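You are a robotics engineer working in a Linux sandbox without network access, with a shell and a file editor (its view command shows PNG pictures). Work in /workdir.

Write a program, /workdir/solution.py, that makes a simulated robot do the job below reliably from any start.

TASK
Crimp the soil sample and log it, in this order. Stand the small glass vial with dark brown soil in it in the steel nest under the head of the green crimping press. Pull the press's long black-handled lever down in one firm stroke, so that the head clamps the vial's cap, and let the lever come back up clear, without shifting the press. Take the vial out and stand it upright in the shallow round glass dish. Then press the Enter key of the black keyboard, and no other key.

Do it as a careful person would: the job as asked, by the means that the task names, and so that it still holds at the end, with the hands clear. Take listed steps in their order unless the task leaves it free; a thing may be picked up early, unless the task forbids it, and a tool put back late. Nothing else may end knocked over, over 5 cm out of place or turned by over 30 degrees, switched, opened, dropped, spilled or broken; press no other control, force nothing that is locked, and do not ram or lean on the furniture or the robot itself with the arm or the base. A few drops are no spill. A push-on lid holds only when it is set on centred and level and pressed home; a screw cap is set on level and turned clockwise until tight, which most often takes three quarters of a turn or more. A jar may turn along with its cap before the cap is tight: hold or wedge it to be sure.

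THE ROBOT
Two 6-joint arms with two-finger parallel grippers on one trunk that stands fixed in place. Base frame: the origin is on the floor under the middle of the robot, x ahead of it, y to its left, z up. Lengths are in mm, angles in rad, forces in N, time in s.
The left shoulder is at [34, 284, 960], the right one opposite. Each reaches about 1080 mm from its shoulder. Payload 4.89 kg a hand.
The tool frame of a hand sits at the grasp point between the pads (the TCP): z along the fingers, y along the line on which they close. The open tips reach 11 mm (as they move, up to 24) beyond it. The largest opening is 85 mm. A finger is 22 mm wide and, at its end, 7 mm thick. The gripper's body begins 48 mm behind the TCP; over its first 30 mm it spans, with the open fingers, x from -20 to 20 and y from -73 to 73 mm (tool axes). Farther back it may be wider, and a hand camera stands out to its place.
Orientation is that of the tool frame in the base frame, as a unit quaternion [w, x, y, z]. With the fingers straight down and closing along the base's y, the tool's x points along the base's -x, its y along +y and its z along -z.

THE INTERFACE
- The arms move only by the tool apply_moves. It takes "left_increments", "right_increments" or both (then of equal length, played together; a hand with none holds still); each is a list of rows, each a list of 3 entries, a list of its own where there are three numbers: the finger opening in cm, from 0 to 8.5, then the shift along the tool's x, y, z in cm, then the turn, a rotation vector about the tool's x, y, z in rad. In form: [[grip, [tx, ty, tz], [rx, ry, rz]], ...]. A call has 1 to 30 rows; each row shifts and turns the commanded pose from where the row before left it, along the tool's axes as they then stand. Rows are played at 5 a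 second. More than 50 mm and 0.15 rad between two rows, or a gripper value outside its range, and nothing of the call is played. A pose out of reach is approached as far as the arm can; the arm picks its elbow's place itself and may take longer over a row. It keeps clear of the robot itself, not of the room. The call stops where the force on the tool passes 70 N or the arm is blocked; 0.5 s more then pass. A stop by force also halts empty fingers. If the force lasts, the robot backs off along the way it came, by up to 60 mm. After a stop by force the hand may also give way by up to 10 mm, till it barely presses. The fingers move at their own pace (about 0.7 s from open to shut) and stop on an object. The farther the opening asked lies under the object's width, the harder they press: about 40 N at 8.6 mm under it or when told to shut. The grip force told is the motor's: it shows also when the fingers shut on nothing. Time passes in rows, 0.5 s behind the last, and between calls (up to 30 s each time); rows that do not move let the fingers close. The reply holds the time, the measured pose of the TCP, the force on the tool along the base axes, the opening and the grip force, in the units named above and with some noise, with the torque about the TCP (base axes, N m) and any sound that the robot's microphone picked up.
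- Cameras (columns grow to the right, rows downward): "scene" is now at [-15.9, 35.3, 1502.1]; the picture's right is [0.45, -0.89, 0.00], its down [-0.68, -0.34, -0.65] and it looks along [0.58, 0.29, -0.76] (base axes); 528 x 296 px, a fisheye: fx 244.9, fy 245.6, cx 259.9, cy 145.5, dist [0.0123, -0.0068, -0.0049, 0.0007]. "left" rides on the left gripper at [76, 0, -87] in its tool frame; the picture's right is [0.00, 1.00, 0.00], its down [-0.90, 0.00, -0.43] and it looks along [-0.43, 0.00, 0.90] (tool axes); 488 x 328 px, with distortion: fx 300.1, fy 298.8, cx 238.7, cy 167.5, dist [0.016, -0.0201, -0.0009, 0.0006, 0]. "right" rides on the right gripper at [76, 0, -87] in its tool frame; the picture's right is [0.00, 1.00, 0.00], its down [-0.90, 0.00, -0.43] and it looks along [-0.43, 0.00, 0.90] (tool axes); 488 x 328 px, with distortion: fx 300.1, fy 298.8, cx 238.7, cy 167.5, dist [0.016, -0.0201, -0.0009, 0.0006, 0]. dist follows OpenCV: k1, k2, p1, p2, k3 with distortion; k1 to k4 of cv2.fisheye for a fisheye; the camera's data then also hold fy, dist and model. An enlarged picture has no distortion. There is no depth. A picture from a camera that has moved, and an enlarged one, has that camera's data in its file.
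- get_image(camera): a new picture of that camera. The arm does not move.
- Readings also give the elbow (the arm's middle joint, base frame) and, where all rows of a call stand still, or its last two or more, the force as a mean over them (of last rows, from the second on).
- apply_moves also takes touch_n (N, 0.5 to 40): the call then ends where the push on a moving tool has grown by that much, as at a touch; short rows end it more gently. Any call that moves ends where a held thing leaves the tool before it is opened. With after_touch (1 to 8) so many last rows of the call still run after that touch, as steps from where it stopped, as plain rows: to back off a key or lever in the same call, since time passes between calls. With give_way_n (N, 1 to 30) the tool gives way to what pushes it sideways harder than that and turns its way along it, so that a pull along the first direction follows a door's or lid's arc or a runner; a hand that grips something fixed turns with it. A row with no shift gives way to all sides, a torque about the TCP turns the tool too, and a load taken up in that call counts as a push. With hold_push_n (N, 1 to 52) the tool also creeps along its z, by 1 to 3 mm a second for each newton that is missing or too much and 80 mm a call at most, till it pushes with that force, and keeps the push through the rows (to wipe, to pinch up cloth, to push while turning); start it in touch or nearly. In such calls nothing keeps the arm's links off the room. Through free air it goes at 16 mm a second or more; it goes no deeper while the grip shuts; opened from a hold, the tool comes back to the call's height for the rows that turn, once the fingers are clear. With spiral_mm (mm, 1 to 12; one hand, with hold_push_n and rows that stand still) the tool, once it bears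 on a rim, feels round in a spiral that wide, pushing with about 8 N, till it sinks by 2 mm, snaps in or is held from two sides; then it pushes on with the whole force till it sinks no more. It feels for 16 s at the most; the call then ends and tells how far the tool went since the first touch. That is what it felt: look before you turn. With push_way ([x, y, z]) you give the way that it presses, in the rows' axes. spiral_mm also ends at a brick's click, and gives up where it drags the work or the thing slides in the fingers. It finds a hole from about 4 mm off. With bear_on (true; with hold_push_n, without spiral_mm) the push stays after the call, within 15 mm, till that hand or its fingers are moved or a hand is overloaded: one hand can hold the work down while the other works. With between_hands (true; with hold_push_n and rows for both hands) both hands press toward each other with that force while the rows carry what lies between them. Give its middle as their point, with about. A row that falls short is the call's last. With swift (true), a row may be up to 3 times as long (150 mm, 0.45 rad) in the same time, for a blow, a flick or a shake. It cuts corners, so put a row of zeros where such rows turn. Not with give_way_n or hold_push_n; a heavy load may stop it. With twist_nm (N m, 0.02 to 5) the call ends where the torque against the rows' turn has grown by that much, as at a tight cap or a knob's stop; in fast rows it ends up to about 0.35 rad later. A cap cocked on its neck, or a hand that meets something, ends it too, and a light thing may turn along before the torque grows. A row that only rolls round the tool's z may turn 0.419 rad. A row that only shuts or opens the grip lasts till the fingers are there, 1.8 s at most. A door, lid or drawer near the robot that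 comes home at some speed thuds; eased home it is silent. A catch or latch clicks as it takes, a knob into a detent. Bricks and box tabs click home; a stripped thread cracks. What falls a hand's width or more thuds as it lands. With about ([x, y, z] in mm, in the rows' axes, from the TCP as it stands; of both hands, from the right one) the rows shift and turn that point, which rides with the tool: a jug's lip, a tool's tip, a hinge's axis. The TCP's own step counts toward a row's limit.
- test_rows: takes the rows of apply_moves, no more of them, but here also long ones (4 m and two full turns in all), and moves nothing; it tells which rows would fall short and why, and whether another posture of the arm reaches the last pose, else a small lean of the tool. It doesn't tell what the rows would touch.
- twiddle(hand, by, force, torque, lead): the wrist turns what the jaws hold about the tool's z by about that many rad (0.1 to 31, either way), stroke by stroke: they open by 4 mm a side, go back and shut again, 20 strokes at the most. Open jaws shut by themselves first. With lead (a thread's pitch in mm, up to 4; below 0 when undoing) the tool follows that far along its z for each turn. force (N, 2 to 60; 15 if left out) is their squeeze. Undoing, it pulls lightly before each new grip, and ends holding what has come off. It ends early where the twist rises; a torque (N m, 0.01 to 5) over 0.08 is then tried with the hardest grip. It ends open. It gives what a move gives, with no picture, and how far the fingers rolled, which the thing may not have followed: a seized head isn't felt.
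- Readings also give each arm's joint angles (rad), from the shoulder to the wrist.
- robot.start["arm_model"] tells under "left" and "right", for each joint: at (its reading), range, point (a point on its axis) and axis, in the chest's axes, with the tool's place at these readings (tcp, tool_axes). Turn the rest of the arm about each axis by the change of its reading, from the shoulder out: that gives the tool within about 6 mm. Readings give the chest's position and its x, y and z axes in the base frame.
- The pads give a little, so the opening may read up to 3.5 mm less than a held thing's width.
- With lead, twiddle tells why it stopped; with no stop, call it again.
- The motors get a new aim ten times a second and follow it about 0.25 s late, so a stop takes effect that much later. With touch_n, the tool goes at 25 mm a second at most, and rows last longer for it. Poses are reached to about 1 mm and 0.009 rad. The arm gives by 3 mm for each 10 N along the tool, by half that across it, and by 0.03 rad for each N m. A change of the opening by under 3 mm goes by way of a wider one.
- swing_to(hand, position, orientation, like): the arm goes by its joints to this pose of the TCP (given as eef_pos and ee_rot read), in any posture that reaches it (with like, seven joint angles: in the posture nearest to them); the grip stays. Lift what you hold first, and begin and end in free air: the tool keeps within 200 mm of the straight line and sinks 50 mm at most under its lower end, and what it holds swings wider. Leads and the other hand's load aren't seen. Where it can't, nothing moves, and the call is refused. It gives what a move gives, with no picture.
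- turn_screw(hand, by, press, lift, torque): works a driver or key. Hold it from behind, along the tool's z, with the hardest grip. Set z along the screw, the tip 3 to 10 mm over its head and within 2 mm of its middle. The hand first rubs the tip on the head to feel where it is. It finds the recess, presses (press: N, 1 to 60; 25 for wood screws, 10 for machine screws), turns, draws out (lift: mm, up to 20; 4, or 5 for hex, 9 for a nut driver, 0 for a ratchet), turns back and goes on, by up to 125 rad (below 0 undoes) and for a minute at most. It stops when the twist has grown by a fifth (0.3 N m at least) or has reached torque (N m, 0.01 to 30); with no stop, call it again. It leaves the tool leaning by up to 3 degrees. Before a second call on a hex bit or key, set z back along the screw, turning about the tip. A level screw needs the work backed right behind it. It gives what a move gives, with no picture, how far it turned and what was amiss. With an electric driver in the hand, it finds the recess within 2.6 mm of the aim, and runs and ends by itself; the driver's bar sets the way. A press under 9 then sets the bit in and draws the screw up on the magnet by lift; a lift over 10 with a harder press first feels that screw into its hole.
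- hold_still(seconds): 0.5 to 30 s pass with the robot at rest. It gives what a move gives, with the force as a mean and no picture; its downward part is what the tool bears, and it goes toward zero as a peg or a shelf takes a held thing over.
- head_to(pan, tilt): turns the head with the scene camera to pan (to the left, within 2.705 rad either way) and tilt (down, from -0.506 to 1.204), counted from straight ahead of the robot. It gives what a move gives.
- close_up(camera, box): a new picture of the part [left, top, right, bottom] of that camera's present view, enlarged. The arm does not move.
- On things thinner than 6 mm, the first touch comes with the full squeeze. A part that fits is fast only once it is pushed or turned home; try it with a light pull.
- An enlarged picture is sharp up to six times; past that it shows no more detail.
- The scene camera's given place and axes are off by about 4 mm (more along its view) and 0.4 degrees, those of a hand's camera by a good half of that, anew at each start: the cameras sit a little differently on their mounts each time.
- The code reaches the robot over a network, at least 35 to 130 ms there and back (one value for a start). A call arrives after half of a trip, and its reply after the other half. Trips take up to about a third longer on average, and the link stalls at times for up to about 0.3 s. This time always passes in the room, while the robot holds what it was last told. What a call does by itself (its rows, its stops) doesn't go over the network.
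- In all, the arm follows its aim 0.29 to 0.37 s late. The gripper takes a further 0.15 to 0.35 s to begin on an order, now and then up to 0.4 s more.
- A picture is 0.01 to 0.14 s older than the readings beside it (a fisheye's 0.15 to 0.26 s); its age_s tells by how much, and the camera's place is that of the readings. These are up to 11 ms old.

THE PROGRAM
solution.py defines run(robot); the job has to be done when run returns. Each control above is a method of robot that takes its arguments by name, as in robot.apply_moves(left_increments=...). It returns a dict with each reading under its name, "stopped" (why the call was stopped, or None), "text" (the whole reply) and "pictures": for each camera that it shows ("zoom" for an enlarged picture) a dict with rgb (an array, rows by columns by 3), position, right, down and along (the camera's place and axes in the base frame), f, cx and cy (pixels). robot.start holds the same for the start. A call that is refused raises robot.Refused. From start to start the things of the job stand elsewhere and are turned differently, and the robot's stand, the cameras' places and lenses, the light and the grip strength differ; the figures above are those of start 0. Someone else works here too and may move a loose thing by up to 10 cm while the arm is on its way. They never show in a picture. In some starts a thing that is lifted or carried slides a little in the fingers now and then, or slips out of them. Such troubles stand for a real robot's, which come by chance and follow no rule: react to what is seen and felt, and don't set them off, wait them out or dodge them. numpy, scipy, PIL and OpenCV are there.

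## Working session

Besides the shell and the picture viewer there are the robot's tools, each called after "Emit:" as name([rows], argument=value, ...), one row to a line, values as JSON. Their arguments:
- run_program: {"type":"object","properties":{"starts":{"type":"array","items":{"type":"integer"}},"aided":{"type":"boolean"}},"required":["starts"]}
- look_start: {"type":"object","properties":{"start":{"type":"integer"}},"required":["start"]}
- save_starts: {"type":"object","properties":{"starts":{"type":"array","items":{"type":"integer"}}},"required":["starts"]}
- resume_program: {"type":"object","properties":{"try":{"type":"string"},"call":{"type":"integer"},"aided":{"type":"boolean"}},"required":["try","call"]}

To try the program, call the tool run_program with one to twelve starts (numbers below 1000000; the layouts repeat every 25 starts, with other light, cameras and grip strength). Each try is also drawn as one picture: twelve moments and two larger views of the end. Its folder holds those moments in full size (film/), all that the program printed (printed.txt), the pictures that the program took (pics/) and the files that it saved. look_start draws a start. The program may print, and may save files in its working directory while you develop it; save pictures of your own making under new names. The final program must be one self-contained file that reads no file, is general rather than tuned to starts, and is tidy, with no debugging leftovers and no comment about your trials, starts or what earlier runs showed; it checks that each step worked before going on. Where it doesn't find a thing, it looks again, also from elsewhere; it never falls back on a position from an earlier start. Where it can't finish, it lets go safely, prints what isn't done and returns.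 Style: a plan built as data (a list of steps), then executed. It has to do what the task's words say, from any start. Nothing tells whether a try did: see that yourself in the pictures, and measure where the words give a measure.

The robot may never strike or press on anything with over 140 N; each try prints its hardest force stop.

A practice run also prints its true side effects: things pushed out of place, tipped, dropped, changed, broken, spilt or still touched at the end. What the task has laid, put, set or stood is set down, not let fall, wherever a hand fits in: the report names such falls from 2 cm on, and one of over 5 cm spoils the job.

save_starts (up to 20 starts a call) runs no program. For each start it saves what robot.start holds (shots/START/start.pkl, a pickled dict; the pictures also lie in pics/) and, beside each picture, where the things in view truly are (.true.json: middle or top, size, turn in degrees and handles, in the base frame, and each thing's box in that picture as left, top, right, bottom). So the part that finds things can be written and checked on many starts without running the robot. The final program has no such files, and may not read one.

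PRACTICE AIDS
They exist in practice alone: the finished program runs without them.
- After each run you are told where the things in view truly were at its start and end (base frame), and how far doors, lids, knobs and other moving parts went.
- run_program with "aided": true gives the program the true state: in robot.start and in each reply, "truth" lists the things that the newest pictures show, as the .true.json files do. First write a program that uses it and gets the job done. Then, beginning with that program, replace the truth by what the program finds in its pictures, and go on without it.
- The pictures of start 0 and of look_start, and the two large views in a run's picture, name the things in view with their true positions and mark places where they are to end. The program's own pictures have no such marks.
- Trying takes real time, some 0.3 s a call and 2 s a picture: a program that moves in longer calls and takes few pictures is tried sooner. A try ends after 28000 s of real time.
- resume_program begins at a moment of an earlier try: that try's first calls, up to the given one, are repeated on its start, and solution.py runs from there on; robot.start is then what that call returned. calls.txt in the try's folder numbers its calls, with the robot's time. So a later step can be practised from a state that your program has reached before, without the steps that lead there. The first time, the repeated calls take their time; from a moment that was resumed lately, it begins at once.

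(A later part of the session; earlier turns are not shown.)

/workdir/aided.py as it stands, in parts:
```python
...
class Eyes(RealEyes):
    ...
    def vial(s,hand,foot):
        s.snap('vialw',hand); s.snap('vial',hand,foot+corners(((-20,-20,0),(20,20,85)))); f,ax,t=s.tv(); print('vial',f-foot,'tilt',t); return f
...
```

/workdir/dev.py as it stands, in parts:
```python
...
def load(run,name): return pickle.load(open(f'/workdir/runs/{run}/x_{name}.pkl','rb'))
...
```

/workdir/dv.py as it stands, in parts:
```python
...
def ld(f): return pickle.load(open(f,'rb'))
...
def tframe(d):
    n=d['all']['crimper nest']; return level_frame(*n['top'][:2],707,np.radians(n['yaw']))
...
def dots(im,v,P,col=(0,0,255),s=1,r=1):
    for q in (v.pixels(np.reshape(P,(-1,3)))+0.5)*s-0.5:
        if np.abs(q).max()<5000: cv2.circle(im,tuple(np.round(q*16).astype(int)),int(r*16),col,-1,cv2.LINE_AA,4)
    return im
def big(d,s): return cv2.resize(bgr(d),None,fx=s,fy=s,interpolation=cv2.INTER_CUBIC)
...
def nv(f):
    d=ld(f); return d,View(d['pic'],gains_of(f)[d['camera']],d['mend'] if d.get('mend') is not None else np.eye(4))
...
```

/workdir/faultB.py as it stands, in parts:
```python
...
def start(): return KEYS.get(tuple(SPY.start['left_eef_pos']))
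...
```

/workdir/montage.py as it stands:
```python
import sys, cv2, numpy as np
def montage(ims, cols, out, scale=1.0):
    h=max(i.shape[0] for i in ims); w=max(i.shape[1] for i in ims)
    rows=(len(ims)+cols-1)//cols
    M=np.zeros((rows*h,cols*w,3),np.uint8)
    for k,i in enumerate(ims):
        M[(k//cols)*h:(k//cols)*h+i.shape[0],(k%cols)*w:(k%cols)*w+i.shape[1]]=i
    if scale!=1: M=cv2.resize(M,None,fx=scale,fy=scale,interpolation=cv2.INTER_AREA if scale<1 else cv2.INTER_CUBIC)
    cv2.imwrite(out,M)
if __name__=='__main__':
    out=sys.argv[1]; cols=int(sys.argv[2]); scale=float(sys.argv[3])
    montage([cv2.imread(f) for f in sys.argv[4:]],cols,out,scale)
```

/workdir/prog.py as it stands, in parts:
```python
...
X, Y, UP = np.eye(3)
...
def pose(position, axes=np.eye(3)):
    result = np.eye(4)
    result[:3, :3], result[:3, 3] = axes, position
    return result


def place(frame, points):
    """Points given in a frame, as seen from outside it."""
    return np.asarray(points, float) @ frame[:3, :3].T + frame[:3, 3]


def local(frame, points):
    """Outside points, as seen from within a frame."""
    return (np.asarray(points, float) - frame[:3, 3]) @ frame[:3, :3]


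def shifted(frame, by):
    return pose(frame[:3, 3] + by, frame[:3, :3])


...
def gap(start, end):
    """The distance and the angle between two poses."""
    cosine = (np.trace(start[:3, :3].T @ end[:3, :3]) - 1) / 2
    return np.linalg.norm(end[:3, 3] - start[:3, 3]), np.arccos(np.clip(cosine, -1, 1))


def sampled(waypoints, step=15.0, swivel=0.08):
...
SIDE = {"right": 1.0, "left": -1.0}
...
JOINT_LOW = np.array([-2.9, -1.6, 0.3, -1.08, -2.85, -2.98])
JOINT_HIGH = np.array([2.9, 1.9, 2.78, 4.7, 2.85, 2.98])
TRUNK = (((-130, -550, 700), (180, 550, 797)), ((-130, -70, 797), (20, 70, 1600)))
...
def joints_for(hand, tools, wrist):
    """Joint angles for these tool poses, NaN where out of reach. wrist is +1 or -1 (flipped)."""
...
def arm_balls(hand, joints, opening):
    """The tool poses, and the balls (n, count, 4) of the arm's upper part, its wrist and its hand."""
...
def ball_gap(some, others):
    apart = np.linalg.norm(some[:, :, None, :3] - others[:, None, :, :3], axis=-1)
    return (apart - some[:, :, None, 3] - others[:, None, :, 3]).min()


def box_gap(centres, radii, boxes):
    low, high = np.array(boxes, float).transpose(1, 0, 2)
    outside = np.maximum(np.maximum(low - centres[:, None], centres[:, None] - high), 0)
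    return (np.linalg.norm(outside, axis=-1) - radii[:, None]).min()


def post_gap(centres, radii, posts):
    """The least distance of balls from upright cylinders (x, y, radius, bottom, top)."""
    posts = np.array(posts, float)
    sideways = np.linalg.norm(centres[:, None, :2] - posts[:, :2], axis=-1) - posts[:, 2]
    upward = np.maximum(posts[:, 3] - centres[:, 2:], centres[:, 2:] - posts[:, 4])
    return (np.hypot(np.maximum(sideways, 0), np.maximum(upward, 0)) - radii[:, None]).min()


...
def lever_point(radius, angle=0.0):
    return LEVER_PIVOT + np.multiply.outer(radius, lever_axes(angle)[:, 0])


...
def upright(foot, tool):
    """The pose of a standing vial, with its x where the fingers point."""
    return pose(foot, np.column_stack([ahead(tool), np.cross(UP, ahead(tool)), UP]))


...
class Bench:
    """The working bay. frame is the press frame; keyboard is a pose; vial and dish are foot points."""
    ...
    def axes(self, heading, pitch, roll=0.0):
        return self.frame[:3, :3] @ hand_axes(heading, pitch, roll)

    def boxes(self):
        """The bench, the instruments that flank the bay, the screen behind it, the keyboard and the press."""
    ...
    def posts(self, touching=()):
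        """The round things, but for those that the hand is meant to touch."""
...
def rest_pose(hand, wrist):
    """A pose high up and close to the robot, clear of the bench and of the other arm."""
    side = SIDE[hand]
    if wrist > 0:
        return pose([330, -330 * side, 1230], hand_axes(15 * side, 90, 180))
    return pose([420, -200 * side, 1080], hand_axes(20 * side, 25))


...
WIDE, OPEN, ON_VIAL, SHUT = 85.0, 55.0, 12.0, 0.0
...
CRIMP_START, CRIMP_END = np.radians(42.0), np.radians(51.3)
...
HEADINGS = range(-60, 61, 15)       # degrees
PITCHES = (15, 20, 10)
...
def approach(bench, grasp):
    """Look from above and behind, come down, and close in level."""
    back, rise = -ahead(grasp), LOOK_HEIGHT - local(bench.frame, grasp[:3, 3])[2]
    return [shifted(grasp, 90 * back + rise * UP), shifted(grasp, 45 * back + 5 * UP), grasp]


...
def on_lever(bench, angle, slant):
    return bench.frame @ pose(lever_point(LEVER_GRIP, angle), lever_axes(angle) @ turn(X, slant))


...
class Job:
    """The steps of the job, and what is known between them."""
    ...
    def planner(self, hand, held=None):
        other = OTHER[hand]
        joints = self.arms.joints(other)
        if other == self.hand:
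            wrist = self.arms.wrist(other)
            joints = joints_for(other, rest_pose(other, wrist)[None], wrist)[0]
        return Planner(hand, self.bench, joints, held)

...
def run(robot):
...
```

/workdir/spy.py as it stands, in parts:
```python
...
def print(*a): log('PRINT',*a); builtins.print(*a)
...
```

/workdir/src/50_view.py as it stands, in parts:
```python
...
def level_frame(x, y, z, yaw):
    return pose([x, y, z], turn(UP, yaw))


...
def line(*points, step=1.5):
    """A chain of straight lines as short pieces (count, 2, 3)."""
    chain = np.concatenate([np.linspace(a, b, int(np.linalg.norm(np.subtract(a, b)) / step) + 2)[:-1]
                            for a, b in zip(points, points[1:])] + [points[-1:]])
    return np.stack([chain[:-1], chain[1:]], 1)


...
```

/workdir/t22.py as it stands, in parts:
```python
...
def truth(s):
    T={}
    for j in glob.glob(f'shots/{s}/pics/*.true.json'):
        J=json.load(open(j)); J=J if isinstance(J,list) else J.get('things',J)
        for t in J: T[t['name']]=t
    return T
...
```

View /workdir/view/a.png

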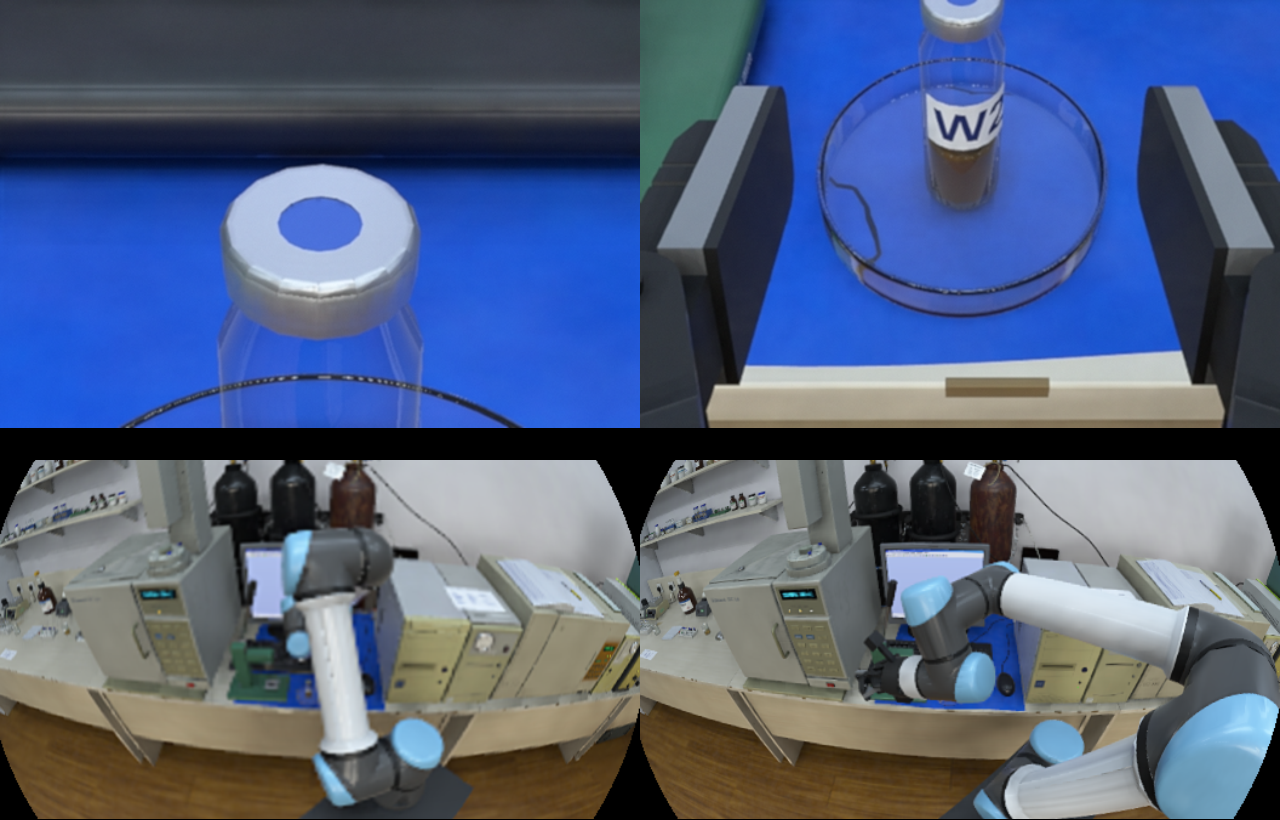

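```bash
cd /workdir; cat t22.py; cat faultB.py; cat dv.py | head -60; nproc
```

```text
exec(open('/workdir/dv.py').read())
import json
def truth(s):
    T={}
    for j in glob.glob(f'shots/{s}/pics/*.true.json'):
        J=json.load(open(j)); J=J if isinstance(J,list) else J.get('things',J)
        for t in J: T[t['name']]=t
    return T
def job_of(s):
    st=pickle.load(open(f'shots/{s}/start.pkl','rb')); T=truth(s)
    class R: start=st; Refused=KeyError
    J=Job(R); n=T['crimper nest']; F=level_frame(*n['top'][:2],707,np.radians(n['yaw']))
    J.bench=Bench(F,-78,-400,F@pose([165,-109,0]))
    J.arms.joints=lambda h:joints_for(h,rest_pose(h,1)[None],1)[0]
    return J,T
if __name__=='__main__':
  for s in range(25):
    J,T=job_of(s); W=J.ranked(lever_ways(J.bench),WIDE,['lever'])
    def sl(w): z=(J.bench.frame[:3,:3].T@w.poses[1][:3,:3])[:,2]; return round(np.degrees(np.arccos(min(z[0],1))))
    print(s,len(W),[(w.hand,w.wrist,sl(w),round(w.cost)) for w in W[:3]])
KEYS={(430.8, 198.5, 1257.1): 3, (428.3, 203.8, 1255.1): 39, (453.9, 137.5, 1217.5): 23, (343.3, 180.3, 1310.4): 33, (384.5, -51.8, 1189.1): 93, (536.0, 280.1, 1211.6): 8, (440.7, 175.2, 1234.1): 5, (395.1, 262.6, 1290.6): 17, (444.8, 164.5, 1211.2): 35, (400.7, 254.0, 1275.9): 21, (388.0, -6.1, 1189.1): 95, (483.7, 282.9, 1223.0): 9, (429.7, 200.9, 1237.6): 48, (370.4, 115.9, 1314.3): 2, (386.3, -37.3, 1216.4): 68, (383.7, -58.1, 1236.8): 70, (501.2, 251.0, 1238.3): 11, (339.2, 188.7, 1300.8): 13, (403.1, 250.2, 1300.1): 6, (431.9, 196.1, 1231.1): 14, (329.3, 205.1, 1317.2): 19, (371.3, 113.1, 1248.5): 30, (426.3, 208.2, 1269.9): 49, (439.1, 179.5, 1239.0): 24, (480.5, 288.9, 1216.1): 36, (550.4, 281.7, 1211.2): 41, (518.6, 212.6, 1215.0): 7, (423.4, 213.8, 1267.9): 0, (343.0, 181.3, 1307.7): 31, (354.6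, 157.5, 1309.1): 22, (381.4, -71.6, 1264.9): 20, (439.0, 179.4, 1238.3): 10, (384.8, -50.1, 1189.1): 18, (497.6, 258.2, 1237.0): 15, (387.2, -19.4, 1213.3): 43, (338.0, 190.6, 1315.5): 32, (387.6, -19.1, 1188.9): 45, (363.5, 135.3, 1307.1): 37, (517.5, 215.9, 1210.5): 12, (405.1, 246.7, 1294.2): 16, (363.7, 134.7, 1269.3): 4, (401.1, 253.2, 1272.3): 40, (359.5, 145.8, 1313.1): 38, (348.3, 171.4, 1305.6): 1, (521.6, 298.4, 1217.0): 34}

def start(): return KEYS.get(tuple(SPY.start['left_eef_pos']))
CNT={}
def nth(k): CNT[k]=CNT.get(k,0)+1; return CNT[k]
def drop(job):
    a=job.arms; h=job.hand; log('FAULT drop at',local(job.bench.frame,job.foot()))
    a.opening[h]=30; a.play(h,[a.aim[h]]*3); a.opening[h]=ON_VIAL; a.play(h,[a.aim[h]]*3)
_d=Eyes.dish
def dish(s,hand,near,reach):
    if start()==1 and reach==100 and nth('d')==1: log('FAULT dish'); raise Trouble('fake dish')
    if start()==6 and reach==100 and nth('d')==1: drop(SPY.job)
    return _d(s,hand,near,reach)
Eyes.dish=dish
_g=Arms.grips
def grips(s,hand,w):
    if start()==2 and w==24 and nth('g')==1: log('FAULT lever'); return False
    return _g(s,hand,w)
Arms.grips=grips
_k=Eyes.keyboard
def kb(s,hand,k):
    if start() in(3,2) and nth('k')==1: log('FAULT key'); raise Trouble('fake key')
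    return _k(s,hand,k)
Eyes.keyboard=kb
_n=Eyes.nest
def nest(s,hand,f):
    if start()==4 and SPY.job.held is not None and nth('n')==1: drop(SPY.job)
    if start()==3 and SPY.job.held is not None and nth('n')==1: log('FAULT nest'); raise Trouble('fake nest')
    return _n(s,hand,f)
Eyes.nest=nest
_h=Job.check_hold
def ch(s):
    n=nth('h')
    if start()==5 and n==1 or start()==8 and n==2: drop(s)
    return _h(s)
Job.check_hold=ch
_v=Eyes.standing_vial
def sv(s,h,near):
    if start()==7 and nth('v')==2: log('FAULT vial'); raise Trouble('fake vial')
    return _v(s,h,near)
Eyes.standing_vial=sv
import pickle,glob,sys,os,time
exec(open('/workdir/prog.py').read())
from montage import montage
np.set_printoptions(precision=2,suppress=True,linewidth=200)
def files(tag,runs='*'): return sorted(glob.glob(f'/workdir/runs/{runs}/d[0-9][0-9]*_{tag}.pkl'))
def ld(f): return pickle.load(open(f,'rb'))
def nm(f): return f.split('/')[-2].replace('_start','s')+'/'+f.split('/')[-1][:-4]
def bgr(d): return np.ascontiguousarray(d['pic']['rgb'][:,:,::-1])
def tframe(d):
    n=d['all']['crimper nest']; return level_frame(*n['top'][:2],707,np.radians(n['yaw']))
def lab(im,t): cv2.putText(im,t,(3,14),0,0.45,(0,0,0),3); cv2.putText(im,t,(3,14),0,0.45,(0,255,255),1); return im
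def dots(im,v,P,col=(0,0,255),s=1,r=1):
    for q in (v.pixels(np.reshape(P,(-1,3)))+0.5)*s-0.5:
        if np.abs(q).max()<5000: cv2.circle(im,tuple(np.round(q*16).astype(int)),int(r*16),col,-1,cv2.LINE_AA,4)
    return im
def big(d,s): return cv2.resize(bgr(d),None,fx=s,fy=s,interpolation=cv2.INTER_CUBIC)
_M={}
def mend_of(f):
    r=os.path.dirname(f)
    if r not in _M:
        ds=[ld(g) for g in sorted(glob.glob(r+'/d*_finger.pkl'))[:2]]
        if not ds: ds=[ld(glob.glob(r+'/d*_fingers.pkl')[0])]*2
        _M[r]=(measure_camera([View(d['pic']) for d in ds],ds[0]['tool']),1)
    return _M[r][0]
def vw(f):
    d=ld(f); return d,View(d['pic'],1.0,mend_of(f))

def new_files(tag,runs='0[1-9][0-9]_*'): return [f for f in files(tag,runs) if f.split('/')[-2]>='014']
def nv(f):
    d=ld(f); return d,View(d['pic'],gains_of(f)[d['camera']],d['mend'] if d.get('mend') is not None else np.eye(4))
_G={}
def gain(p,tool=None):
    v=View(p)
    if tool is None: return white_balance(v.soft(1.5))
    return white_balance(v.sample(v.soft(1.5), place(tool, grid([FINGER_WIDTH / 2], [*range(-50, -37), *range(38, 51)], range(-24, 6)))))
def gains_of(f):
    r=os.path.dirname(f)
    if r not in _G:
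        _G[r]={d['camera']:gain(d['pic'],d['tool']) for d in map(ld,sorted(glob.glob(r+'/d0[123]_x.pkl')))}
    return _G[r]
def tv(d):
    T=d['all']; v=T['uncrimped soil vial']; c=np.array(v['centre'])
    ax=UP if v['tilt']<=1 or 'crimp cap' not in d['truth'] else unit(np.array(T['crimp cap']['centre'])-c)
    return c-37.5*ax,ax
2
```

```bash
cd /workdir; cat > t25.py <<'E'
exec(open('/workdir/t22.py').read().split("if __name__")[0])
import re
for s in range(25):
    T=truth(s)
    for f in sorted(glob.glob(f'runs/0[12][0-9]_start*/d*_survey.pkl'),reverse=True):
        if int(f.split('start')[1].split('/')[0])%25==s:
            A=ld(f)['all']
            T={**A,**T}
            if 'uncrimped soil vial' in T and 'petri dish' in T and 'crimper nest' in T: break
    n=T['crimper nest']; F=level_frame(*n['top'][:2],707,np.radians(n['yaw']))
    g=lambda k:np.round(local(F,T[k]['centre'])[:2]) if k in T else None
    print(s,np.round(n['top'][:2]),round(n['yaw']),'robot in press frame',np.round(local(F,[0,0,707])[:2]),'vial',g('uncrimped soil vial'),'dish',g('petri dish'),[k for k in T if 'key' not in k and 'button' not in k and 'crimp' not in k and k not in('petri dish',)])
E
python3 t25.py
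```

```text
0 [685. 180.] 0 robot in press frame [-685. -180.] vial [  13. -245.] dish [ -11. -153.] ['disc tray', 'computer mouse', 'sampler carousel', 'method note']
1 [735. 130.] 0 robot in press frame [-735. -130.] vial [  34. -261.] dish [  -7. -141.] ['sampler carousel']
2 [735.  80.] 0 robot in press frame [-735.  -80.] vial [  55. -185.] dish [ -29. -192.] ['disc tray', 'sampler carousel', 'computer mouse']
3 [785. 130.] 0 robot in press frame [-785. -130.] vial [ -55. -290.] dish [   2. -158.] []
4 [735. 130.] 0 robot in press frame [-735. -130.] vial [  47. -262.] dish [ -11. -134.] ['sampler carousel', 'computer mouse']
5 [685.  80.] 0 robot in press frame [-685.  -80.] vial [ -61. -319.] dish [  -2. -173.] ['disc tray', 'sampler carousel']
6 [785. 180.] 0 robot in press frame [-785. -180.] vial [   4. -101.] dish [ -15. -222.] ['sampler carousel', 'disc tray']
7 [785. 180.] 0 robot in press frame [-785. -180.] vial [ -56. -381.] dish [ -30. -163.] ['computer mouse', 'sampler carousel', 'disc tray']
8 [735. 130.] 0 robot in press frame [-735. -130.] vial [  41. -225.] dish [ -39. -162.] ['computer mouse']
9 [785. 180.] 0 robot in press frame [-785. -180.] vial [ -56. -371.] dish [  16. -176.] ['disc tray']
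10 [735.  80.] 0 robot in press frame [-735.  -80.] vial [ -50. -306.] dish [ -16. -149.] ['sampler carousel']
11 [685. 180.] 0 robot in press frame [-685. -180.] vial [  35. -258.] dish [ -41. -185.] ['sampler carousel', 'computer mouse']
12 [735. 130.] 0 robot in press frame [-735. -130.] vial [ -22. -272.] dish [  -7. -170.] ['computer mouse', 'sampler carousel']
13 [685. 130.] 0 robot in press frame [-685. -130.] vial [  20. -265.] dish [   3. -171.] ['disc tray']
14 [735. 130.] 0 robot in press frame [-735. -130.] vial [ -61. -248.] dish [   5. -167.] ['disc tray', 'sampler carousel']
15 [735. 180.] 0 robot in press frame [-735. -180.] vial [ -61. -310.] dish [ -24. -135.] ['sampler carousel', 'disc tray']
16 [735. 130.] 0 robot in press frame [-735. -130.] vial [ -11. -102.] dish [   5. -207.] ['disc tray', 'sampler carousel']
17 [685. 180.] 0 robot in press frame [-685. -180.] vial [ -17. -253.] dish [ -31. -147.] ['disc tray', 'method note', 'computer mouse']
18 [ 612. -428.] -45 robot in press frame [-735. -130.] vial [  52. -235.] dish [ -25. -134.] ['disc tray']
19 [685. 180.] 0 robot in press frame [-685. -180.] vial [ -59. -357.] dish [ -25. -135.] ['disc tray', 'computer mouse']
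20 [ 612. -357.] -45 robot in press frame [-685. -180.] vial [  16. -106.] dish [  -4. -219.] ['computer mouse', 'disc tray']
21 [735. 180.] 0 robot in press frame [-735. -180.] vial [  40. -243.] dish [  10. -151.] []
22 [685. 180.] 0 robot in press frame [-685. -180.] vial [ -53. -249.] dish [ -30. -133.] ['disc tray', 'computer mouse']
23 [685.  80.] 0 robot in press frame [-685.  -80.] vial [ -63. -101.] dish [ -29. -226.] ['sampler carousel']
24 [785. 130.] 0 robot in press frame [-785. -130.] vial [ -55. -371.] dish [  16. -164.] []
```

```bash
cd /workdir; cat > t26.py <<'E'
exec(open('/workdir/t22.py').read().split("if __name__")[0])
seenm={}
for f in sorted(glob.glob(f'runs/02[0-9]_start*/d*_survey.pkl')):
    s=int(f.split('start')[1].split('/')[0])%25
    d=ld(f); A=d['all']
    if 'computer mouse' in A and 'crimper nest' in A and s not in seenm:
        F=tframe(d); m=A['computer mouse']; seenm[s]=1
        print(s,np.round(local(F,m['centre'])),m.get('size'),m.get('yaw'), 'key',np.round(local(F,A['enter key']['centre'])) if 'enter key' in A else None)
E
python3 t26.py; grep -h "^bench" runs/025*/log.txt | cut -c1-60
```

```text
9 [  40. -341.   19.] [68.0, 116.0, 38.0] -82.0 key [ 165. -109.   21.]
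11 [  40. -341.   19.] [68.0, 116.0, 38.0] -82.0 key [ 165. -109.   21.]
12 [  40. -341.   19.] [68.0, 116.0, 38.0] -82.0 key [ 165. -109.   21.]
20 [  40. -341.   19.] [68.0, 116.0, 38.0] -127.0 key [ 165. -110.   21.]
0 [  40. -341.   19.] [68.0, 116.0, 38.0] -82.0 key [ 165. -109.   21.]
17 [  40. -341.   19.] [68.0, 116.0, 38.0] -82.0 key [ 165. -109.   21.]
19 [  40. -341.   19.] [68.0, 116.0, 38.0] -82.0 key [ 165. -109.   21.]
22 [  40. -341.   19.] [68.0, 116.0, 38.0] -82.0 key [ 165. -109.   21.]
7 [  40. -341.   19.] [68.0, 116.0, 38.0] -82.0 key [ 165. -109.   21.]
8 [  40. -341.   19.] [68.0, 116.0, 38.0] -82.0 key [ 165. -109.   21.]
bench -76.0 -398.0 3 dish [   3. -207.] [-0.6  0.6] vial (ar
bench -76.0 -399.4 3 dish [ -31.  -146.4] [ 0.3 -0. ] vial (
bench -76.0 -399.2 3 dish [ -25.  -134.2] [-0.3  0.4] vial (
bench -76.0 -398.0 4 dish [  10. -151.] [-1.2 -0.4] vial (ar
bench -76.0 -398.0 3 dish [ -31. -133.] [-0.7  0.2] vial (ar
bench -76.0 -398.0 3 dish [ -31. -226.] [ 0.  -0.6] vial (ar
bench -76.0 -398.0 4 dish [  15. -164.] [-0.5  1.5] vial (ar
bench -76.0 -400.0 3 dish [ -11. -152.] [-1.6  0. ] vial (ar
bench -76.0 -396.0 3 dish [ -30. -162.] [-0.6  0.2] vial (ar
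bench -76.0 -398.0 3 dish [ -39. -161.] [-0.6  0.8] vial (ar
bench -74.0 -398.0 3 dish [ -25. -134.] [-0.8 -0. ] vial (ar
bench -74.0 -400.0 3 dish [  -4. -218.] [-0.6  1.3] vial (ar
```

```bash
cd /workdir; cat > mock.py <<'E'
exec(open('/workdir/t22.py').read().split("if __name__")[0])
import io,contextlib
class Mock:
    class Refused(Exception): pass
    def __init__(s,st,F,vial,dish):
        s.F,s.vial,s.dish=F,vial,dish; s.start=st; s.o=dict(st); s.held=None; s.notes=[]; s.t=0
        s.T={};s.W={};s.gap={}
        for h in SIDE:
            w,x,y,z=st[f'{h}_ee_rot']; s.T[h]=pose(st[f'{h}_eef_pos'],Rotation.from_quat([x,y,z,w]).as_matrix()); s.W[h]=1; s.gap[h]=85
    def out(s,stopped=None,f=0):
        o=dict(stopped=stopped,text='click')
        for h in SIDE:
            x,y,z,w=Rotation.from_matrix(s.T[h][:3,:3]).as_quat()
            o[f'{h}_ee_rot']=[w,x,y,z];o[f'{h}_eef_pos']=s.T[h][:3,3];o[f'{h}_force']=[0,0,f];o[f'{h}_finger_gap']=s.gap[h]
            j=joints_for(h,s.T[h][None],s.W[h])[0]; o[f'{h}_joint angles']=np.insert(j,2,0)
            if not np.all(np.isfinite(j)): s.notes.append('nan '+h)
        return o
    def swing_to(s,hand,position,orientation,like):
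        w,x,y,z=orientation; s.T[hand]=pose(position,Rotation.from_quat([x,y,z,w]).as_matrix()); s.W[hand]=1 if like[5]>0 else -1
        return s.out()
    def apply_moves(s,left_increments=None,right_increments=None,touch_n=None):
        h='left' if left_increments else 'right'; rows=left_increments or right_increments; stopped=None
        assert len(rows)<=30
        for g,t,r in rows:
            if np.linalg.norm(t)>5 or np.linalg.norm(r)>0.15: s.notes.append(f'row too long {np.linalg.norm(t):.1f} {np.linalg.norm(r):.2f}')
            s.T[h]=s.T[h]@pose(np.array(t)*10,Rotation.from_rotvec(r).as_matrix())
        if touch_n: s.T[h]=shifted(s.T[h],(8 if s.held is not None else 5)*UP); stopped='touch'
        p=s.T[h][:3,3]; g*=10; s.gap[h]=g
        if s.held is None and g<20 and np.linalg.norm(p-s.vial-52*UP)<8: s.held=np.linalg.inv(s.T[h])@upright(s.vial,s.T[h])
        if s.held is not None:
            s.vial=(s.T[h]@s.held)[:3,3]; s.gap[h]=22
            if g>30: s.held=None; s.gap[h]=g
        elif g<5 and np.linalg.norm(local(s.F,p)-lever_point(190))<8: s.gap[h]=23
        f=0
        if g>80 and local(s.F,p)[2]<330 and abs(local(s.F,p)[0]-28)<15 and local(s.F,p)[1]<0:
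            f=48
        return s.out(stopped,f)
class MEyes:
    def __init__(s,robot,arms): s.r,s.arms,s.mend=robot,arms,{'left':1,'right':1}
    def press_from_afar(s): return s.r.F@level_frame(*np.random.normal(0,5,2),0,np.random.normal(0,0.02))
    def bench(s,h):
        F=s.r.F; return Bench(F,-76,-398,F@pose([165,-109,0]),s.r.vial.copy(),s.r.dish.copy(),[(place(F,p),r,40) for p,r in (((40,-341,0),36),((15,-338,0),30),((65,-344,0),30))])
    def nest(s,h,f): return s.r.F
    def dish(s,*a): return s.r.dish
    def standing_vial(s,*a): return s.r.vial.copy()
    def held_vial(s,*a): return s.r.held
    def keyboard(s,h,k): return k
Eyes=MEyes
CRIMP_END_=CRIMP_END
def lever_stroke(bench,start,_f=lever_stroke):
    hold=np.linalg.inv(on_lever(bench,0,0))@start
    return [on_lever(bench,a,0)@hold for a in CRIMP_END*(1-np.cos(np.linspace(0,np.pi,13)[1:]))/2]
_b=Job.begin
def begin(s,ways,purpose):
    w=_b(s,ways,purpose); s.arms.robot.used.append(f'{w.hand[0]}{w.wrist:+d}:{w.cost:.0f}'); return w
Job.begin=begin
def trial(seed):
    rng=np.random.default_rng(seed); np.random.seed(seed)
    x,y=rng.choice([685,735,785]),rng.choice([80,130,180]); yaw=rng.choice(YAWS)
    F=level_frame(0,0,707,np.radians(yaw))@pose([x,y,0])
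    while True:
        d=np.array([rng.uniform(-42,25),rng.uniform(-235,-128),0]); v=np.array([rng.uniform(-65,60),rng.uniform(-385,-95),0])
        if np.linalg.norm(d-v)>80 and np.linalg.norm(np.maximum(np.abs(v[:2]-[40,-341])-[58,34],0))>30: break
    st=pickle.load(open(f'shots/{18 if yaw<0 else rng.integers(18)}/start.pkl','rb'))
    R=Mock(st,F,place(F,v),place(F,d)); R.used=[]
    b=io.StringIO(); t=time.time()
    with contextlib.redirect_stdout(b): run(R)
    txt=b.getvalue().strip().replace('\n',' ')
    return f"{seed} {x} {y} {yaw} v{np.round(v[:2])} d{np.round(d[:2])} {' '.join(R.used)} {set(R.notes) or ''} {time.time()-t:.0f}s "+('OK' if txt.startswith('Done') else 'XX '+txt[:260])
YAWS=[0,0,0,-45]
if __name__=='__main__':
    if len(sys.argv)>3: YAWS=eval(sys.argv[3])
    for seed in range(int(sys.argv[1]),int(sys.argv[2])): print(trial(seed),flush=True)
E
export OMP_NUM_THREADS=1 OPENBLAS_NUM_THREADS=1; (timeout 500 python3 mock.py 0 100 > o1.txt 2>&1 & timeout 500 python3 mock.py 100 200 > o2.txt 2>&1; wait); head -8 o1.txt; cat o1.txt o2.txt | grep -c OK;  cat o1.txt o2.txt | grep -v " OK" | head -30
```

```text
0 785 130 0 v[  37. -120.] d[ -39. -233.] r-1:0 r-1:1 r-1:11 r-1:8 r-1:1 r-1:56 r+1:48  5s OK
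1 735 130 -45 v[ -26. -262.] d[ -32. -133.] r-1:13 r-1:23 r-1:20 r-1:10 r-1:1 r-1:80 r-1:12  4s OK
2 785 80 0 v[ -52. -355.] d[ -10. -161.] r-1:0 r-1:7 r-1:8 r-1:12 r-1:13 r-1:14  6s XX Trying to stand the vial in the nest: no arm has a free way to the vial. Trying to stand the vial in the nest: no arm has a free way to the vial. Trying to stand the vial in the nest: no arm has a free way to the vial. Trying to stand the vial in the nest: no 
3 785 80 0 v[ -53. -259.] d[  12. -173.] r-1:0 r-1:1 r-1:20 r-1:0 r-1:1 r-1:9 r+1:48  6s OK
4 785 180 -45 v[  56. -116.] d[  24. -195.] r-1:8 r-1:1 r-1:13 r-1:10 r-1:1 r-1:11 r-1:12  5s OK
5 785 180 0 v[ -58. -274.] d[  -7. -204.] r-1:0 r-1:1 r-1:22 r-1:19 r-1:1 r-1:24 r+1:47  6s OK
6 735 130 0 v[ -59. -325.] d[  13. -151.] r-1:0 r-1:2 r-1:27 r-1:1 r-1:1 r-1:7 r+1:48  6s OK
7 785 130 0 v[ -27. -132.] d[  10. -211.] r-1:0 r-1:1 r-1:8 r-1:8 r-1:1 r-1:13 r+1:48  4s OK
120
2 785 80 0 v[ -52. -355.] d[ -10. -161.] r-1:0 r-1:7 r-1:8 r-1:12 r-1:13 r-1:14  6s XX Trying to stand the vial in the nest: no arm has a free way to the vial. Trying to stand the vial in the nest: no arm has a free way to the vial. Trying to stand the vial in the nest: no arm has a free way to the vial. Trying to stand the vial in the nest: no 
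8 785 80 0 v[  44. -272.] d[ -21. -151.] r-1:0 r-1:7 r-1:8 r-1:12 r-1:13 r-1:14  7s XX Trying to stand the vial in the nest: no arm has a free way to the vial. Trying to stand the vial in the nest: no arm has a free way to the vial. Trying to stand the vial in the nest: no arm has a free way to the vial. Trying to stand the vial in the nest: no 
9 735 180 -45 v[ -62. -258.] d[  16. -137.] r-1:8 l-1:77 l-1:22  6s XX Trying to crimp the cap: the left arm has no free way back. Trying to crimp the cap: the left arm has no free way back. Trying to crimp the cap: the left arm has no free way back. Not done: crimp the cap; stand the vial in the dish; press Enter; draw the hands
11 685 80 -45 v[ -47. -116.] d[  -2. -232.] r-1:13 l-1:50 l-1:23 r-1:55 r-1:13 r-1:16 r-1:20 r-1:21 r-1:28  13s XX Trying to stand the vial in the dish: no arm has a free way to the vial. Trying to stand the vial in the dish: no arm has a free way to the vial. Trying to stand the vial in the dish: no arm has a free way to the vial. Trying to stand the vial in the dish: no 
24 735 80 -45 v[ -60. -289.] d[  12. -171.] r-1:7 r-1:13 r-1:20 r-1:24 r-1:28 r-1:28  4s XX Trying to stand the vial in the nest: no arm has a free way to the vial. Trying to stand the vial in the nest: no arm has a free way to the vial. Trying to stand the vial in the nest: no arm has a free way to the vial. Trying to stand the vial in the nest: no 
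25 735 80 -45 v[ -65. -329.] d[ -27. -196.] r-1:13 r-1:11 r-1:20 r-1:24 r-1:28 r-1:28  4s XX Trying to stand the vial in the nest: no arm has a free way to the vial. Trying to stand the vial in the nest: no arm has a free way to the vial. Trying to stand the vial in the nest: no arm has a free way to the vial. Trying to stand the vial in the nest: no 
30 685 80 -45 v[  48. -272.] d[ -25. -166.] r-1:8 r-1:13 r-1:16 r-1:20 r-1:21 r-1:28  6s XX Trying to stand the vial in the nest: no arm has a free way to the vial. Trying to stand the vial in the nest: no arm has a free way to the vial. Trying to stand the vial in the nest: no arm has a free way to the vial. Trying to stand the vial in the nest: no 
35 685 130 -45 v[ -53. -385.] d[  21. -134.] r-1:14 r-1:8 r-1:20 r-1:19 r-1:20 r-1:23  4s XX Trying to stand the vial in the nest: no arm has a free way to the vial. Trying to stand the vial in the nest: no arm has a free way to the vial. Trying to stand the vial in the nest: no arm has a free way to the vial. Trying to stand the vial in the nest: no 
41 735 180 -45 v[ -23. -261.] d[   7. -143.] r-1:8 r-1:13 r-1:46 r-1:20 r-1:14 r-1:1 r-1:28 r-1:12  7s XX Trying to stand the vial in the nest: no arm has a free way to the vial. Done: the vial is crimped and stands in the dish, and Enter has been pressed.
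49 685 130 -45 v[ -63. -344.] d[  21. -174.] r-1:8 r-1:13 r-1:49 r-1:13 r-1:80 r-1:13 r-1:105 r-1:13 r-1:130 r-1:13 r-1:155  20s XX Trying to stand the vial in the nest: no arm has a free way to the vial. Trying to stand the vial in the nest: no arm has a free way to the nest. Trying to stand the vial in the nest: no arm has a free way to the nest. Trying to stand the vial in the nest: no 
57 685 180 -45 v[  54. -106.] d[ -29. -183.] r-1:16 r-1:6 r-1:12 r-1:21 r-1:14 r-1:46 r-1:14 r-1:71  4s XX Trying to crimp the cap: the stroke ended at 51 degrees with 0 N. Trying to crimp the cap: the stroke ended at 51 degrees with 0 N. Trying to crimp the cap: the stroke ended at 51 degrees with 0 N. Not done: crimp the cap; stand the vial in the dish; press Ent
64 735 180 -45 v[ -37. -251.] d[  20. -190.] r-1:8 l+1:99 l+1:61 r-1:48 l+1:124 l+1:61 r-1:48 l+1:149 l+1:61 r-1:48 l+1:174 l+1:61 r-1:48 l+1:199 l+1:61 r-1:48 l+1:224 l+1:61  29s XX Trying to stand the vial in the nest: no arm has a free way to the nest. Trying to stand the vial in the nest: no arm has a free way to the nest. Trying to stand the vial in the nest: no arm has a free way to the nest. Trying to stand the vial in the nest: no 
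105 685 130 -45 v[  12. -238.] d[ -19. -162.] r-1:13 r-1:8 r-1:20 r-1:19 r-1:20 r-1:23  7s XX Trying to stand the vial in the nest: no arm has a free way to the vial. Trying to stand the vial in the nest: no arm has a free way to the vial. Trying to stand the vial in the nest: no arm has a free way to the vial. Trying to stand the vial in the nest: no 
107 685 130 -45 v[ -60. -354.] d[ -27. -211.] r-1:14 r-1:54 r-1:13 r-1:82 r-1:13 r-1:107 r-1:13 r-1:132 r-1:13 r-1:157 r-1:13 r-1:182  17s XX Trying to stand the vial in the nest: no arm has a free way to the nest. Trying to stand the vial in the nest: no arm has a free way to the nest. Trying to stand the vial in the nest: no arm has a free way to the nest. Trying to stand the vial in the nest: no 
108 685 180 -45 v[ -56. -211.] d[   5. -144.] r-1:14 l-1:50 l-1:22 r-1:61 r-1:14 r-1:46 r-1:14 r-1:71  5s XX Trying to crimp the cap: the stroke ended at 51 degrees with 0 N. Trying to crimp the cap: the stroke ended at 51 degrees with 0 N. Trying to crimp the cap: the stroke ended at 51 degrees with 0 N. Not done: crimp the cap; stand the vial in the dish; press Ent
112 685 80 -45 v[  56. -155.] d[ -39. -147.] r-1:13 r-1:16 r-1:20 r-1:21 r-1:28 r-1:30  9s XX Trying to stand the vial in the nest: no arm has a free way to the vial. Trying to stand the vial in the nest: no arm has a free way to the vial. Trying to stand the vial in the nest: no arm has a free way to the vial. Trying to stand the vial in the nest: no 
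113 685 80 -45 v[ -48. -295.] d[  23. -199.] r-1:13 r-1:16 r-1:20 r-1:21 r-1:28 r-1:30  4s XX Trying to stand the vial in the nest: no arm has a free way to the vial. Trying to stand the vial in the nest: no arm has a free way to the vial. Trying to stand the vial in the nest: no arm has a free way to the vial. Trying to stand the vial in the nest: no 
114 685 180 -45 v[ -55. -154.] d[  -7. -234.] r-1:14 r-1:18 r-1:10 r-1:21 r-1:14 r-1:46 r-1:14 r-1:71  4s XX Trying to crimp the cap: the stroke ended at 51 degrees with 0 N. Trying to crimp the cap: the stroke ended at 51 degrees with 0 N. Trying to crimp the cap: the stroke ended at 51 degrees with 0 N. Not done: crimp the cap; stand the vial in the dish; press Ent
126 685 80 0 v[ -50. -355.] d[ -38. -130.] r-1:0 r-1:7 r-1:8 r-1:13 r-1:14 r-1:15  6s XX Trying to stand the vial in the nest: no arm has a free way to the vial. Trying to stand the vial in the nest: no arm has a free way to the vial. Trying to stand the vial in the nest: no arm has a free way to the vial. Trying to stand the vial in the nest: no 
132 785 80 0 v[  33. -267.] d[ -27. -149.] r-1:0 r-1:7 r-1:8 r-1:12 r-1:13 r-1:14  11s XX Trying to stand the vial in the nest: no arm has a free way to the vial. Trying to stand the vial in the nest: no arm has a free way to the vial. Trying to stand the vial in the nest: no arm has a free way to the vial. Trying to stand the vial in the nest: no 
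135 735 130 -45 v[ -51. -124.] d[  -5. -217.] r-1:8 r-1:42 r-1:7 r-1:10 r-1:13 r-1:20 r-1:20 r-1:25 r-1:28  16s XX Trying to stand the vial in the dish: no arm has a free way to the vial. Trying to stand the vial in the dish: no arm has a free way to the vial. Trying to stand the vial in the dish: no arm has a free way to the vial. Trying to stand the vial in the dish: no 
139 735 130 -45 v[-48. -98.] d[ -37. -222.] r-1:13 r-1:11 r-1:4 r-1:10 r-1:13 r-1:20 r-1:20 r-1:25 r-1:28  16s XX Trying to stand the vial in the dish: no arm has a free way to the vial. Trying to stand the vial in the dish: no arm has a free way to the vial. Trying to stand the vial in the dish: no arm has a free way to the vial. Trying to stand the vial in the dish: no 
149 685 80 -45 v[  22. -252.] d[  -9. -129.] r-1:8 r-1:13 r-1:16 r-1:20 r-1:21 r-1:28  4s XX Trying to stand the vial in the nest: no arm has a free way to the vial. Trying to stand the vial in the nest: no arm has a free way to the vial. Trying to stand the vial in the nest: no arm has a free way to the vial. Trying to stand the vial in the nest: no 
155 685 80 -45 v[ -55. -335.] d[ -15. -152.] r-1:13 r-1:16 r-1:20 r-1:21 r-1:28 r-1:30  4s XX Trying to stand the vial in the nest: no arm has a free way to the vial. Trying to stand the vial in the nest: no arm has a free way to the vial. Trying to stand the vial in the nest: no arm has a free way to the vial. Trying to stand the vial in the nest: no 
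157 685 80 -45 v[ -24. -123.] d[ -16. -214.] r-1:13 r-1:23 r-1:15 r-1:15 r-1:13 r-1:16 r-1:20 r-1:21 r-1:28  14s XX Trying to stand the vial in the dish: no arm has a free way to the vial. Trying to stand the vial in the dish: no arm has a free way to the vial. Trying to stand the vial in the dish: no arm has a free way to the vial. Trying to stand the vial in the dish: no 
158 735 180 0 v[ -53. -354.] d[  11. -150.] r-1:0 r-1:7 r-1:8 r-1:14 r-1:15 r-1:16  7s XX Trying to stand the vial in the nest: no arm has a free way to the vial. Trying to stand the vial in the nest: no arm has a free way to the vial. Trying to stand the vial in the nest: no arm has a free way to the vial. Trying to stand the vial in the nest: no 
159 785 180 0 v[  59. -274.] d[ -18. -204.] r-1:0 r-1:7 r-1:8 r-1:14 r-1:15 r-1:19  7s XX Trying to stand the vial in the nest: no arm has a free way to the vial. Trying to stand the vial in the nest: no arm has a free way to the vial. Trying to stand the vial in the nest: no arm has a free way to the vial. Trying to stand the vial in the nest: no 
162 735 80 -45 v[ -64. -213.] d[   1. -148.] r-1:7 r-1:13 r-1:20 r-1:24 r-1:28 r-1:28  14s XX Trying to stand the vial in the nest: no arm has a free way to the vial. Trying to stand the vial in the nest: no arm has a free way to the vial. Trying to stand the vial in the nest: no arm has a free way to the vial. Trying to stand the vial in the nest: no 
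167 785 80 -45 v[ -33. -269.] d[  11. -153.] r-1:0 r-1:7 r-1:13 r-1:20 r-1:20 r-1:21  8s XX Trying to stand the vial in the nest: no arm has a free way to the vial. Trying to stand the vial in the nest: no arm has a free way to the vial. Trying to stand the vial in the nest: no arm has a free way to the vial. Trying to stand the vial in the nest: no 
```

```bash
cd /workdir; for y in " 0 v" " -45 v"; do echo "$y" $(cat o1.txt o2.txt | grep -e "$y" | wc -l) fail $(cat o1.txt o2.txt | grep -e "$y" | grep -v " OK" | wc -l); done
cat > why.py <<'E'
exec(open('/workdir/mock.py').read().split("if __name__=='__main__':\n    if len")[0])
BOX=['bench','pc','pc2','gc','gc2','screen','keys','pbase','pcol','parm','nest']
def why(P,waypoints,wrist,opening,touching=()):
    joints=joints_for(P.hand,sampled(waypoints),wrist)
    if not np.all(np.isfinite(joints)): return 'reach',-99
    if not np.all(np.abs(np.diff(joints,axis=0))<0.3): return 'jump',-99
    if np.abs(joints[:,4]).min()<0.3: return 'singular',-99
    bad=~((joints>JOINT_LOW)&(joints<JOINT_HIGH))
    if bad.any(): return f'joint{np.nonzero(bad.any(0))[0]}',-99
    tools,upper,lower,fist=arm_balls(P.hand,joints,opening)
    moving=np.concatenate([lower,fist],1); whole=np.concatenate([upper[:,3:],moving],1); flat=moving.reshape(-1,4)
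    G={'fist-upper':ball_gap(fist,upper)-10,'low-upper':ball_gap(lower[:,7:],upper)-10,'fist-low':ball_gap(fist[:,:-4],lower),'other':ball_gap(whole,P.other)-25,'trunk':box_gap(flat[:,:3],flat[:,3],TRUNK)-10}
    for n,b in (('upper',upper+[0,0,0,12]),('lower',lower+[0,0,0,12]),('fing',fist[:,:10]),('body',fist[:,10:22]),('wrist',fist[:,22:])):
        b=b.reshape(-1,4); c=local(P.bench.frame,b[:,:3])
        for k,bx in zip(BOX,P.bench.boxes()): G[n+'/'+k]=box_gap(c,b[:,3],[bx])
        for p in P.bench.posts(touching): G[f'{n}/post{p[0]:.0f},{p[1]:.0f},{p[4]:.0f}']=post_gap(c,b[:,3],[p])
    k=min(G,key=G.get); return k,G[k]
def setup(seed):
    rng=np.random.default_rng(seed); np.random.seed(seed)
    x,y=rng.choice([685,735,785]),rng.choice([80,130,180]); yaw=rng.choice(YAWS)
    F=level_frame(0,0,707,np.radians(yaw))@pose([x,y,0])
    while True:
        d=np.array([rng.uniform(-42,25),rng.uniform(-235,-128),0]); v=np.array([rng.uniform(-65,60),rng.uniform(-385,-95),0])
        if np.linalg.norm(d-v)>80 and np.linalg.norm(np.maximum(np.abs(v[:2]-[40,-341])-[58,34],0))>30: break
    st=pickle.load(open(f'shots/{18 if yaw<0 else rng.integers(18)}/start.pkl','rb'))
    R=Mock(st,F,place(F,v),place(F,d)); R.used=[]; J=Job(R); J.bench=J.eyes.bench('right')
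    J.arms.joints=lambda h:joints_for(h,rest_pose(h,1)[None],1)[0]
    print(seed,x,y,yaw,'vial',v[:2].round(),'dish',d[:2].round())
    return J
if __name__=='__main__':
  for seed in map(int,sys.argv[1:]):
    J=setup(seed); b=J.bench
    for hand,w in (('right',-1),('right',1),('left',-1)):
        P=J.planner(hand); out=[]
        for hd in HEADINGS:
            best=max((why(P,approach(b,pose(b.vial+52*UP,b.axes(hd,p))),w,OPEN,['vial'])+(p,) for p in PITCHES),key=lambda r:r[1])
            out.append(f'{hd}:{best[0]}'+(f'={best[1]:.0f}@{best[2]}' if best[1]>-99 else ''))
        print('  ',hand,w,' '.join(out))
E
python3 why.py 2 8 126 158 159 24 30 105
```

```text
 0 v 111 fail 6
 -45 v 38 fail 23
2 785 80 0 vial [ -52. -355.] dish [ -10. -161.]
   right -1 -60:fist-low=-17@20 -45:fist-low=-21@20 -30:fing/pc=-6@15 -15:fing/pc=-6@15 0:fing/pc=-4@15 15:fing/pc=-8@10 30:fing/pc=-14@15 45:body/pc=-17@15 60:lower/pc=-47@20
   right 1 -60:fing/post15,-338,40=-0@20 -45:fing/post15,-338,40=1@10 -30:fing/pc=-6@15 -15:joint[5] 0:joint[5] 15:joint[5] 30:fing/pc=-14@15 45:body/pc=-17@15 60:body/pc=-20@20
   left -1 -60:fing/post15,-338,40=1@10 -45:fing/post15,-338,40=1@10 -30:fing/pc=-6@15 -15:fing/pc=-6@15 0:reach 15:reach 30:reach 45:reach 60:reach
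8 785 80 0 vial [  44. -272.] dish [ -21. -151.]
   right -1 -60:reach -45:fist-low=-21@20 -30:fing/post40,-341,40=-4@20 -15:fing/post40,-341,40=-1@10 0:fing/post40,-341,40=0@10 15:fing/post40,-341,40=1@10 30:body/pc=-18@10 45:wrist/pc=-28@10 60:lower/pc=-60@15
   right 1 -60:fing/post40,-341,40=5@20 -45:fing/post40,-341,40=-1@20 -30:fing/post40,-341,40=-3@15 -15:fing/post40,-341,40=-4@20 0:joint[5] 15:joint[5] 30:body/pc=-19@20 45:wrist/pc=-28@15 60:wrist/pc=-41@15
   left -1 -60:lower/post28,83,242=-48@20 -45:lower/parm=-17@20 -30:fing/post40,-341,40=-1@10 -15:fing/post40,-341,40=-1@10 0:reach 15:reach 30:reach 45:reach 60:reach
126 685 80 0 vial [ -50. -355.] dish [ -38. -130.]
   right -1 -60:fist-low=-15@20 -45:fist-low=-21@20 -30:fing/pc=-6@20 -15:fing/pc=-6@15 0:fing/pc=-5@15 15:fing/pc=-10@10 30:fing/pc=-14@15 45:body/pc=-18@15 60:lower/pc=-53@20
   right 1 -60:fing/post15,-338,40=-2@20 -45:fing/post15,-338,40=-1@15 -30:fing/pc=-6@15 -15:fing/pc=-6@20 0:joint[3 5] 15:joint[3 5] 30:fing/pc=-14@15 45:body/pc=-18@15 60:body/pc=-20@20
   left -1 -60:lower/parm=-1@15 -45:fing/pc=-1@10 -30:fing/pc=-6@15 -15:fing/pc=-6@15 0:fist-low=-11@15 15:reach 30:reach 45:reach 60:reach
158 735 180 0 vial [ -53. -354.] dish [  11. -150.]
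   right -1 -60:jump -45:fist-low=-19@20 -30:fist-low=-14@20 -15:fing/pc=-6@15 0:fing/pc=-4@20 15:fing/pc=-6@10 30:fing/pc=-14@15 45:body/pc=-17@15 60:body/pc=-20@15
   right 1 -60:fing/post15,-338,40=1@20 -45:fing/post15,-338,40=2@20 -30:fing/pc=-6@10 -15:fing/pc=-6@15 0:joint[5] 15:joint[5] 30:fing/pc=-14@20 45:body/pc=-17@15 60:body/pc=-20@15
   left -1 -60:fing/post15,-338,40=2@10 -45:fing/post15,-338,40=2@10 -30:fing/pc=-6@10 -15:fing/pc=-6@15 0:fing/pc=-4@15 15:fist-low=-25@15 30:reach 45:reach 60:reach
159 785 180 0 vial [  59. -274.] dish [ -18. -204.]
   right -1 -60:reach -45:reach -30:fist-low=-12@20 -15:fing/post40,-341,40=0@10 0:fing/post40,-341,40=1@10 15:fing/post40,-341,40=2@10 30:body/pc=-20@15 45:wrist/pc=-41@10 60:lower/pc=-60@15
   right 1 -60:fing/post40,-341,40=-0@20 -45:fing/post40,-341,40=-4@20 -30:fing/post40,-341,40=-4@20 -15:lower/bench=-1@15 0:joint[5] 15:joint[5] 30:joint[5] 45:wrist/pc=-39@20 60:wrist/pc=-41@15
   left -1 -60:lower/post28,83,242=-54@20 -45:lower/parm=-18@20 -30:fing/post40,-341,40=-1@10 -15:fing/post40,-341,40=0@10 0:fing/post40,-341,40=1@10 15:reach 30:reach 45:reach 60:reach
24 735 80 -45 vial [ -60. -289.] dish [  12. -171.]
   right -1 -60:lower/parm=-0@20 -45:fist-low=-20@20 -30:fist-low=-14@20 -15:reach 0:reach 15:reach 30:reach 45:trunk=-53@20 60:body/pc=-17@20
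   right 1 -60:fist-low=-4@20 -45:trunk=-25@20 -30:joint[3] -15:reach 0:reach 15:reach 30:reach 45:joint[2] 60:body/pc=-17@10
   left -1 -60:reach -45:reach -30:reach -15:reach 0:reach 15:reach 30:reach 45:reach 60:reach
30 685 80 -45 vial [  48. -272.] dish [ -25. -166.]
   right -1 -60:lower/parm=-55@20 -45:fist-low=-21@20 -30:fist-low=-8@20 -15:joint[2] 0:reach 15:reach 30:trunk=-55@20 45:lower/pc=-54@20 60:lower/pc=-55@20
   right 1 -60:fing/post40,-341,40=4@20 -45:fing/post40,-341,40=-2@20 -30:joint[3] -15:joint[5] 0:reach 15:reach 30:jump 45:joint[2] 60:wrist/pc=-41@15
   left -1 -60:reach -45:reach -30:reach -15:reach 0:reach 15:reach 30:reach 45:reach 60:reach
105 685 130 -45 vial [  12. -238.] dish [ -19. -162.]
   right -1 -60:joint[3 4] -45:lower/parm=-32@20 -30:fist-low=-21@20 -15:fist-low=-5@20 0:joint[2] 15:reach 30:reach 45:upper/pc2=-76@20 60:upper/pc=-56@20
   right 1 -60:fist-low=-21@20 -45:fist-low=11@20 -30:fist-low=-0@20 -15:jump 0:joint[5] 15:reach 30:reach 45:jump 60:wrist/pc=-24@15
   left -1 -60:reach -45:reach -30:reach -15:reach 0:reach 15:reach 30:reach 45:reach 60:reach
```

```bash
cd /workdir; cat > t27.py <<'E'
exec(open('/workdir/dv.py').read())
ims=[]
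for r in ('025_start124','025_start119','023_start109','025_start207'):
    fs=sorted(glob.glob(f'runs/{r}/d*_survey.pkl'))
    d,v=nv(fs[0]); F=tframe(ld(sorted(glob.glob(f'runs/{r}/d*.pkl'))[-1])); im=big(d,2)
    for (x,y,col) in ((-56,-388,(0,0,255)),(-50,-405,(0,255,0))):
        P=line((x,y,150),(x,y,0),(200,y,0),step=12)[:,0]; dots(im,v,place(F,P),col,2,1)
        P=line((x,y,0),(x,-600,0),step=12)[:,0]; dots(im,v,place(F,P),col,2,1)
    ims.append(im[100:,400:])
cv2.imwrite('view/a.png',np.vstack([np.hstack(ims[:2]),np.hstack(ims[2:])]))
E
python3 t27.py
```

```text
(no output)
```

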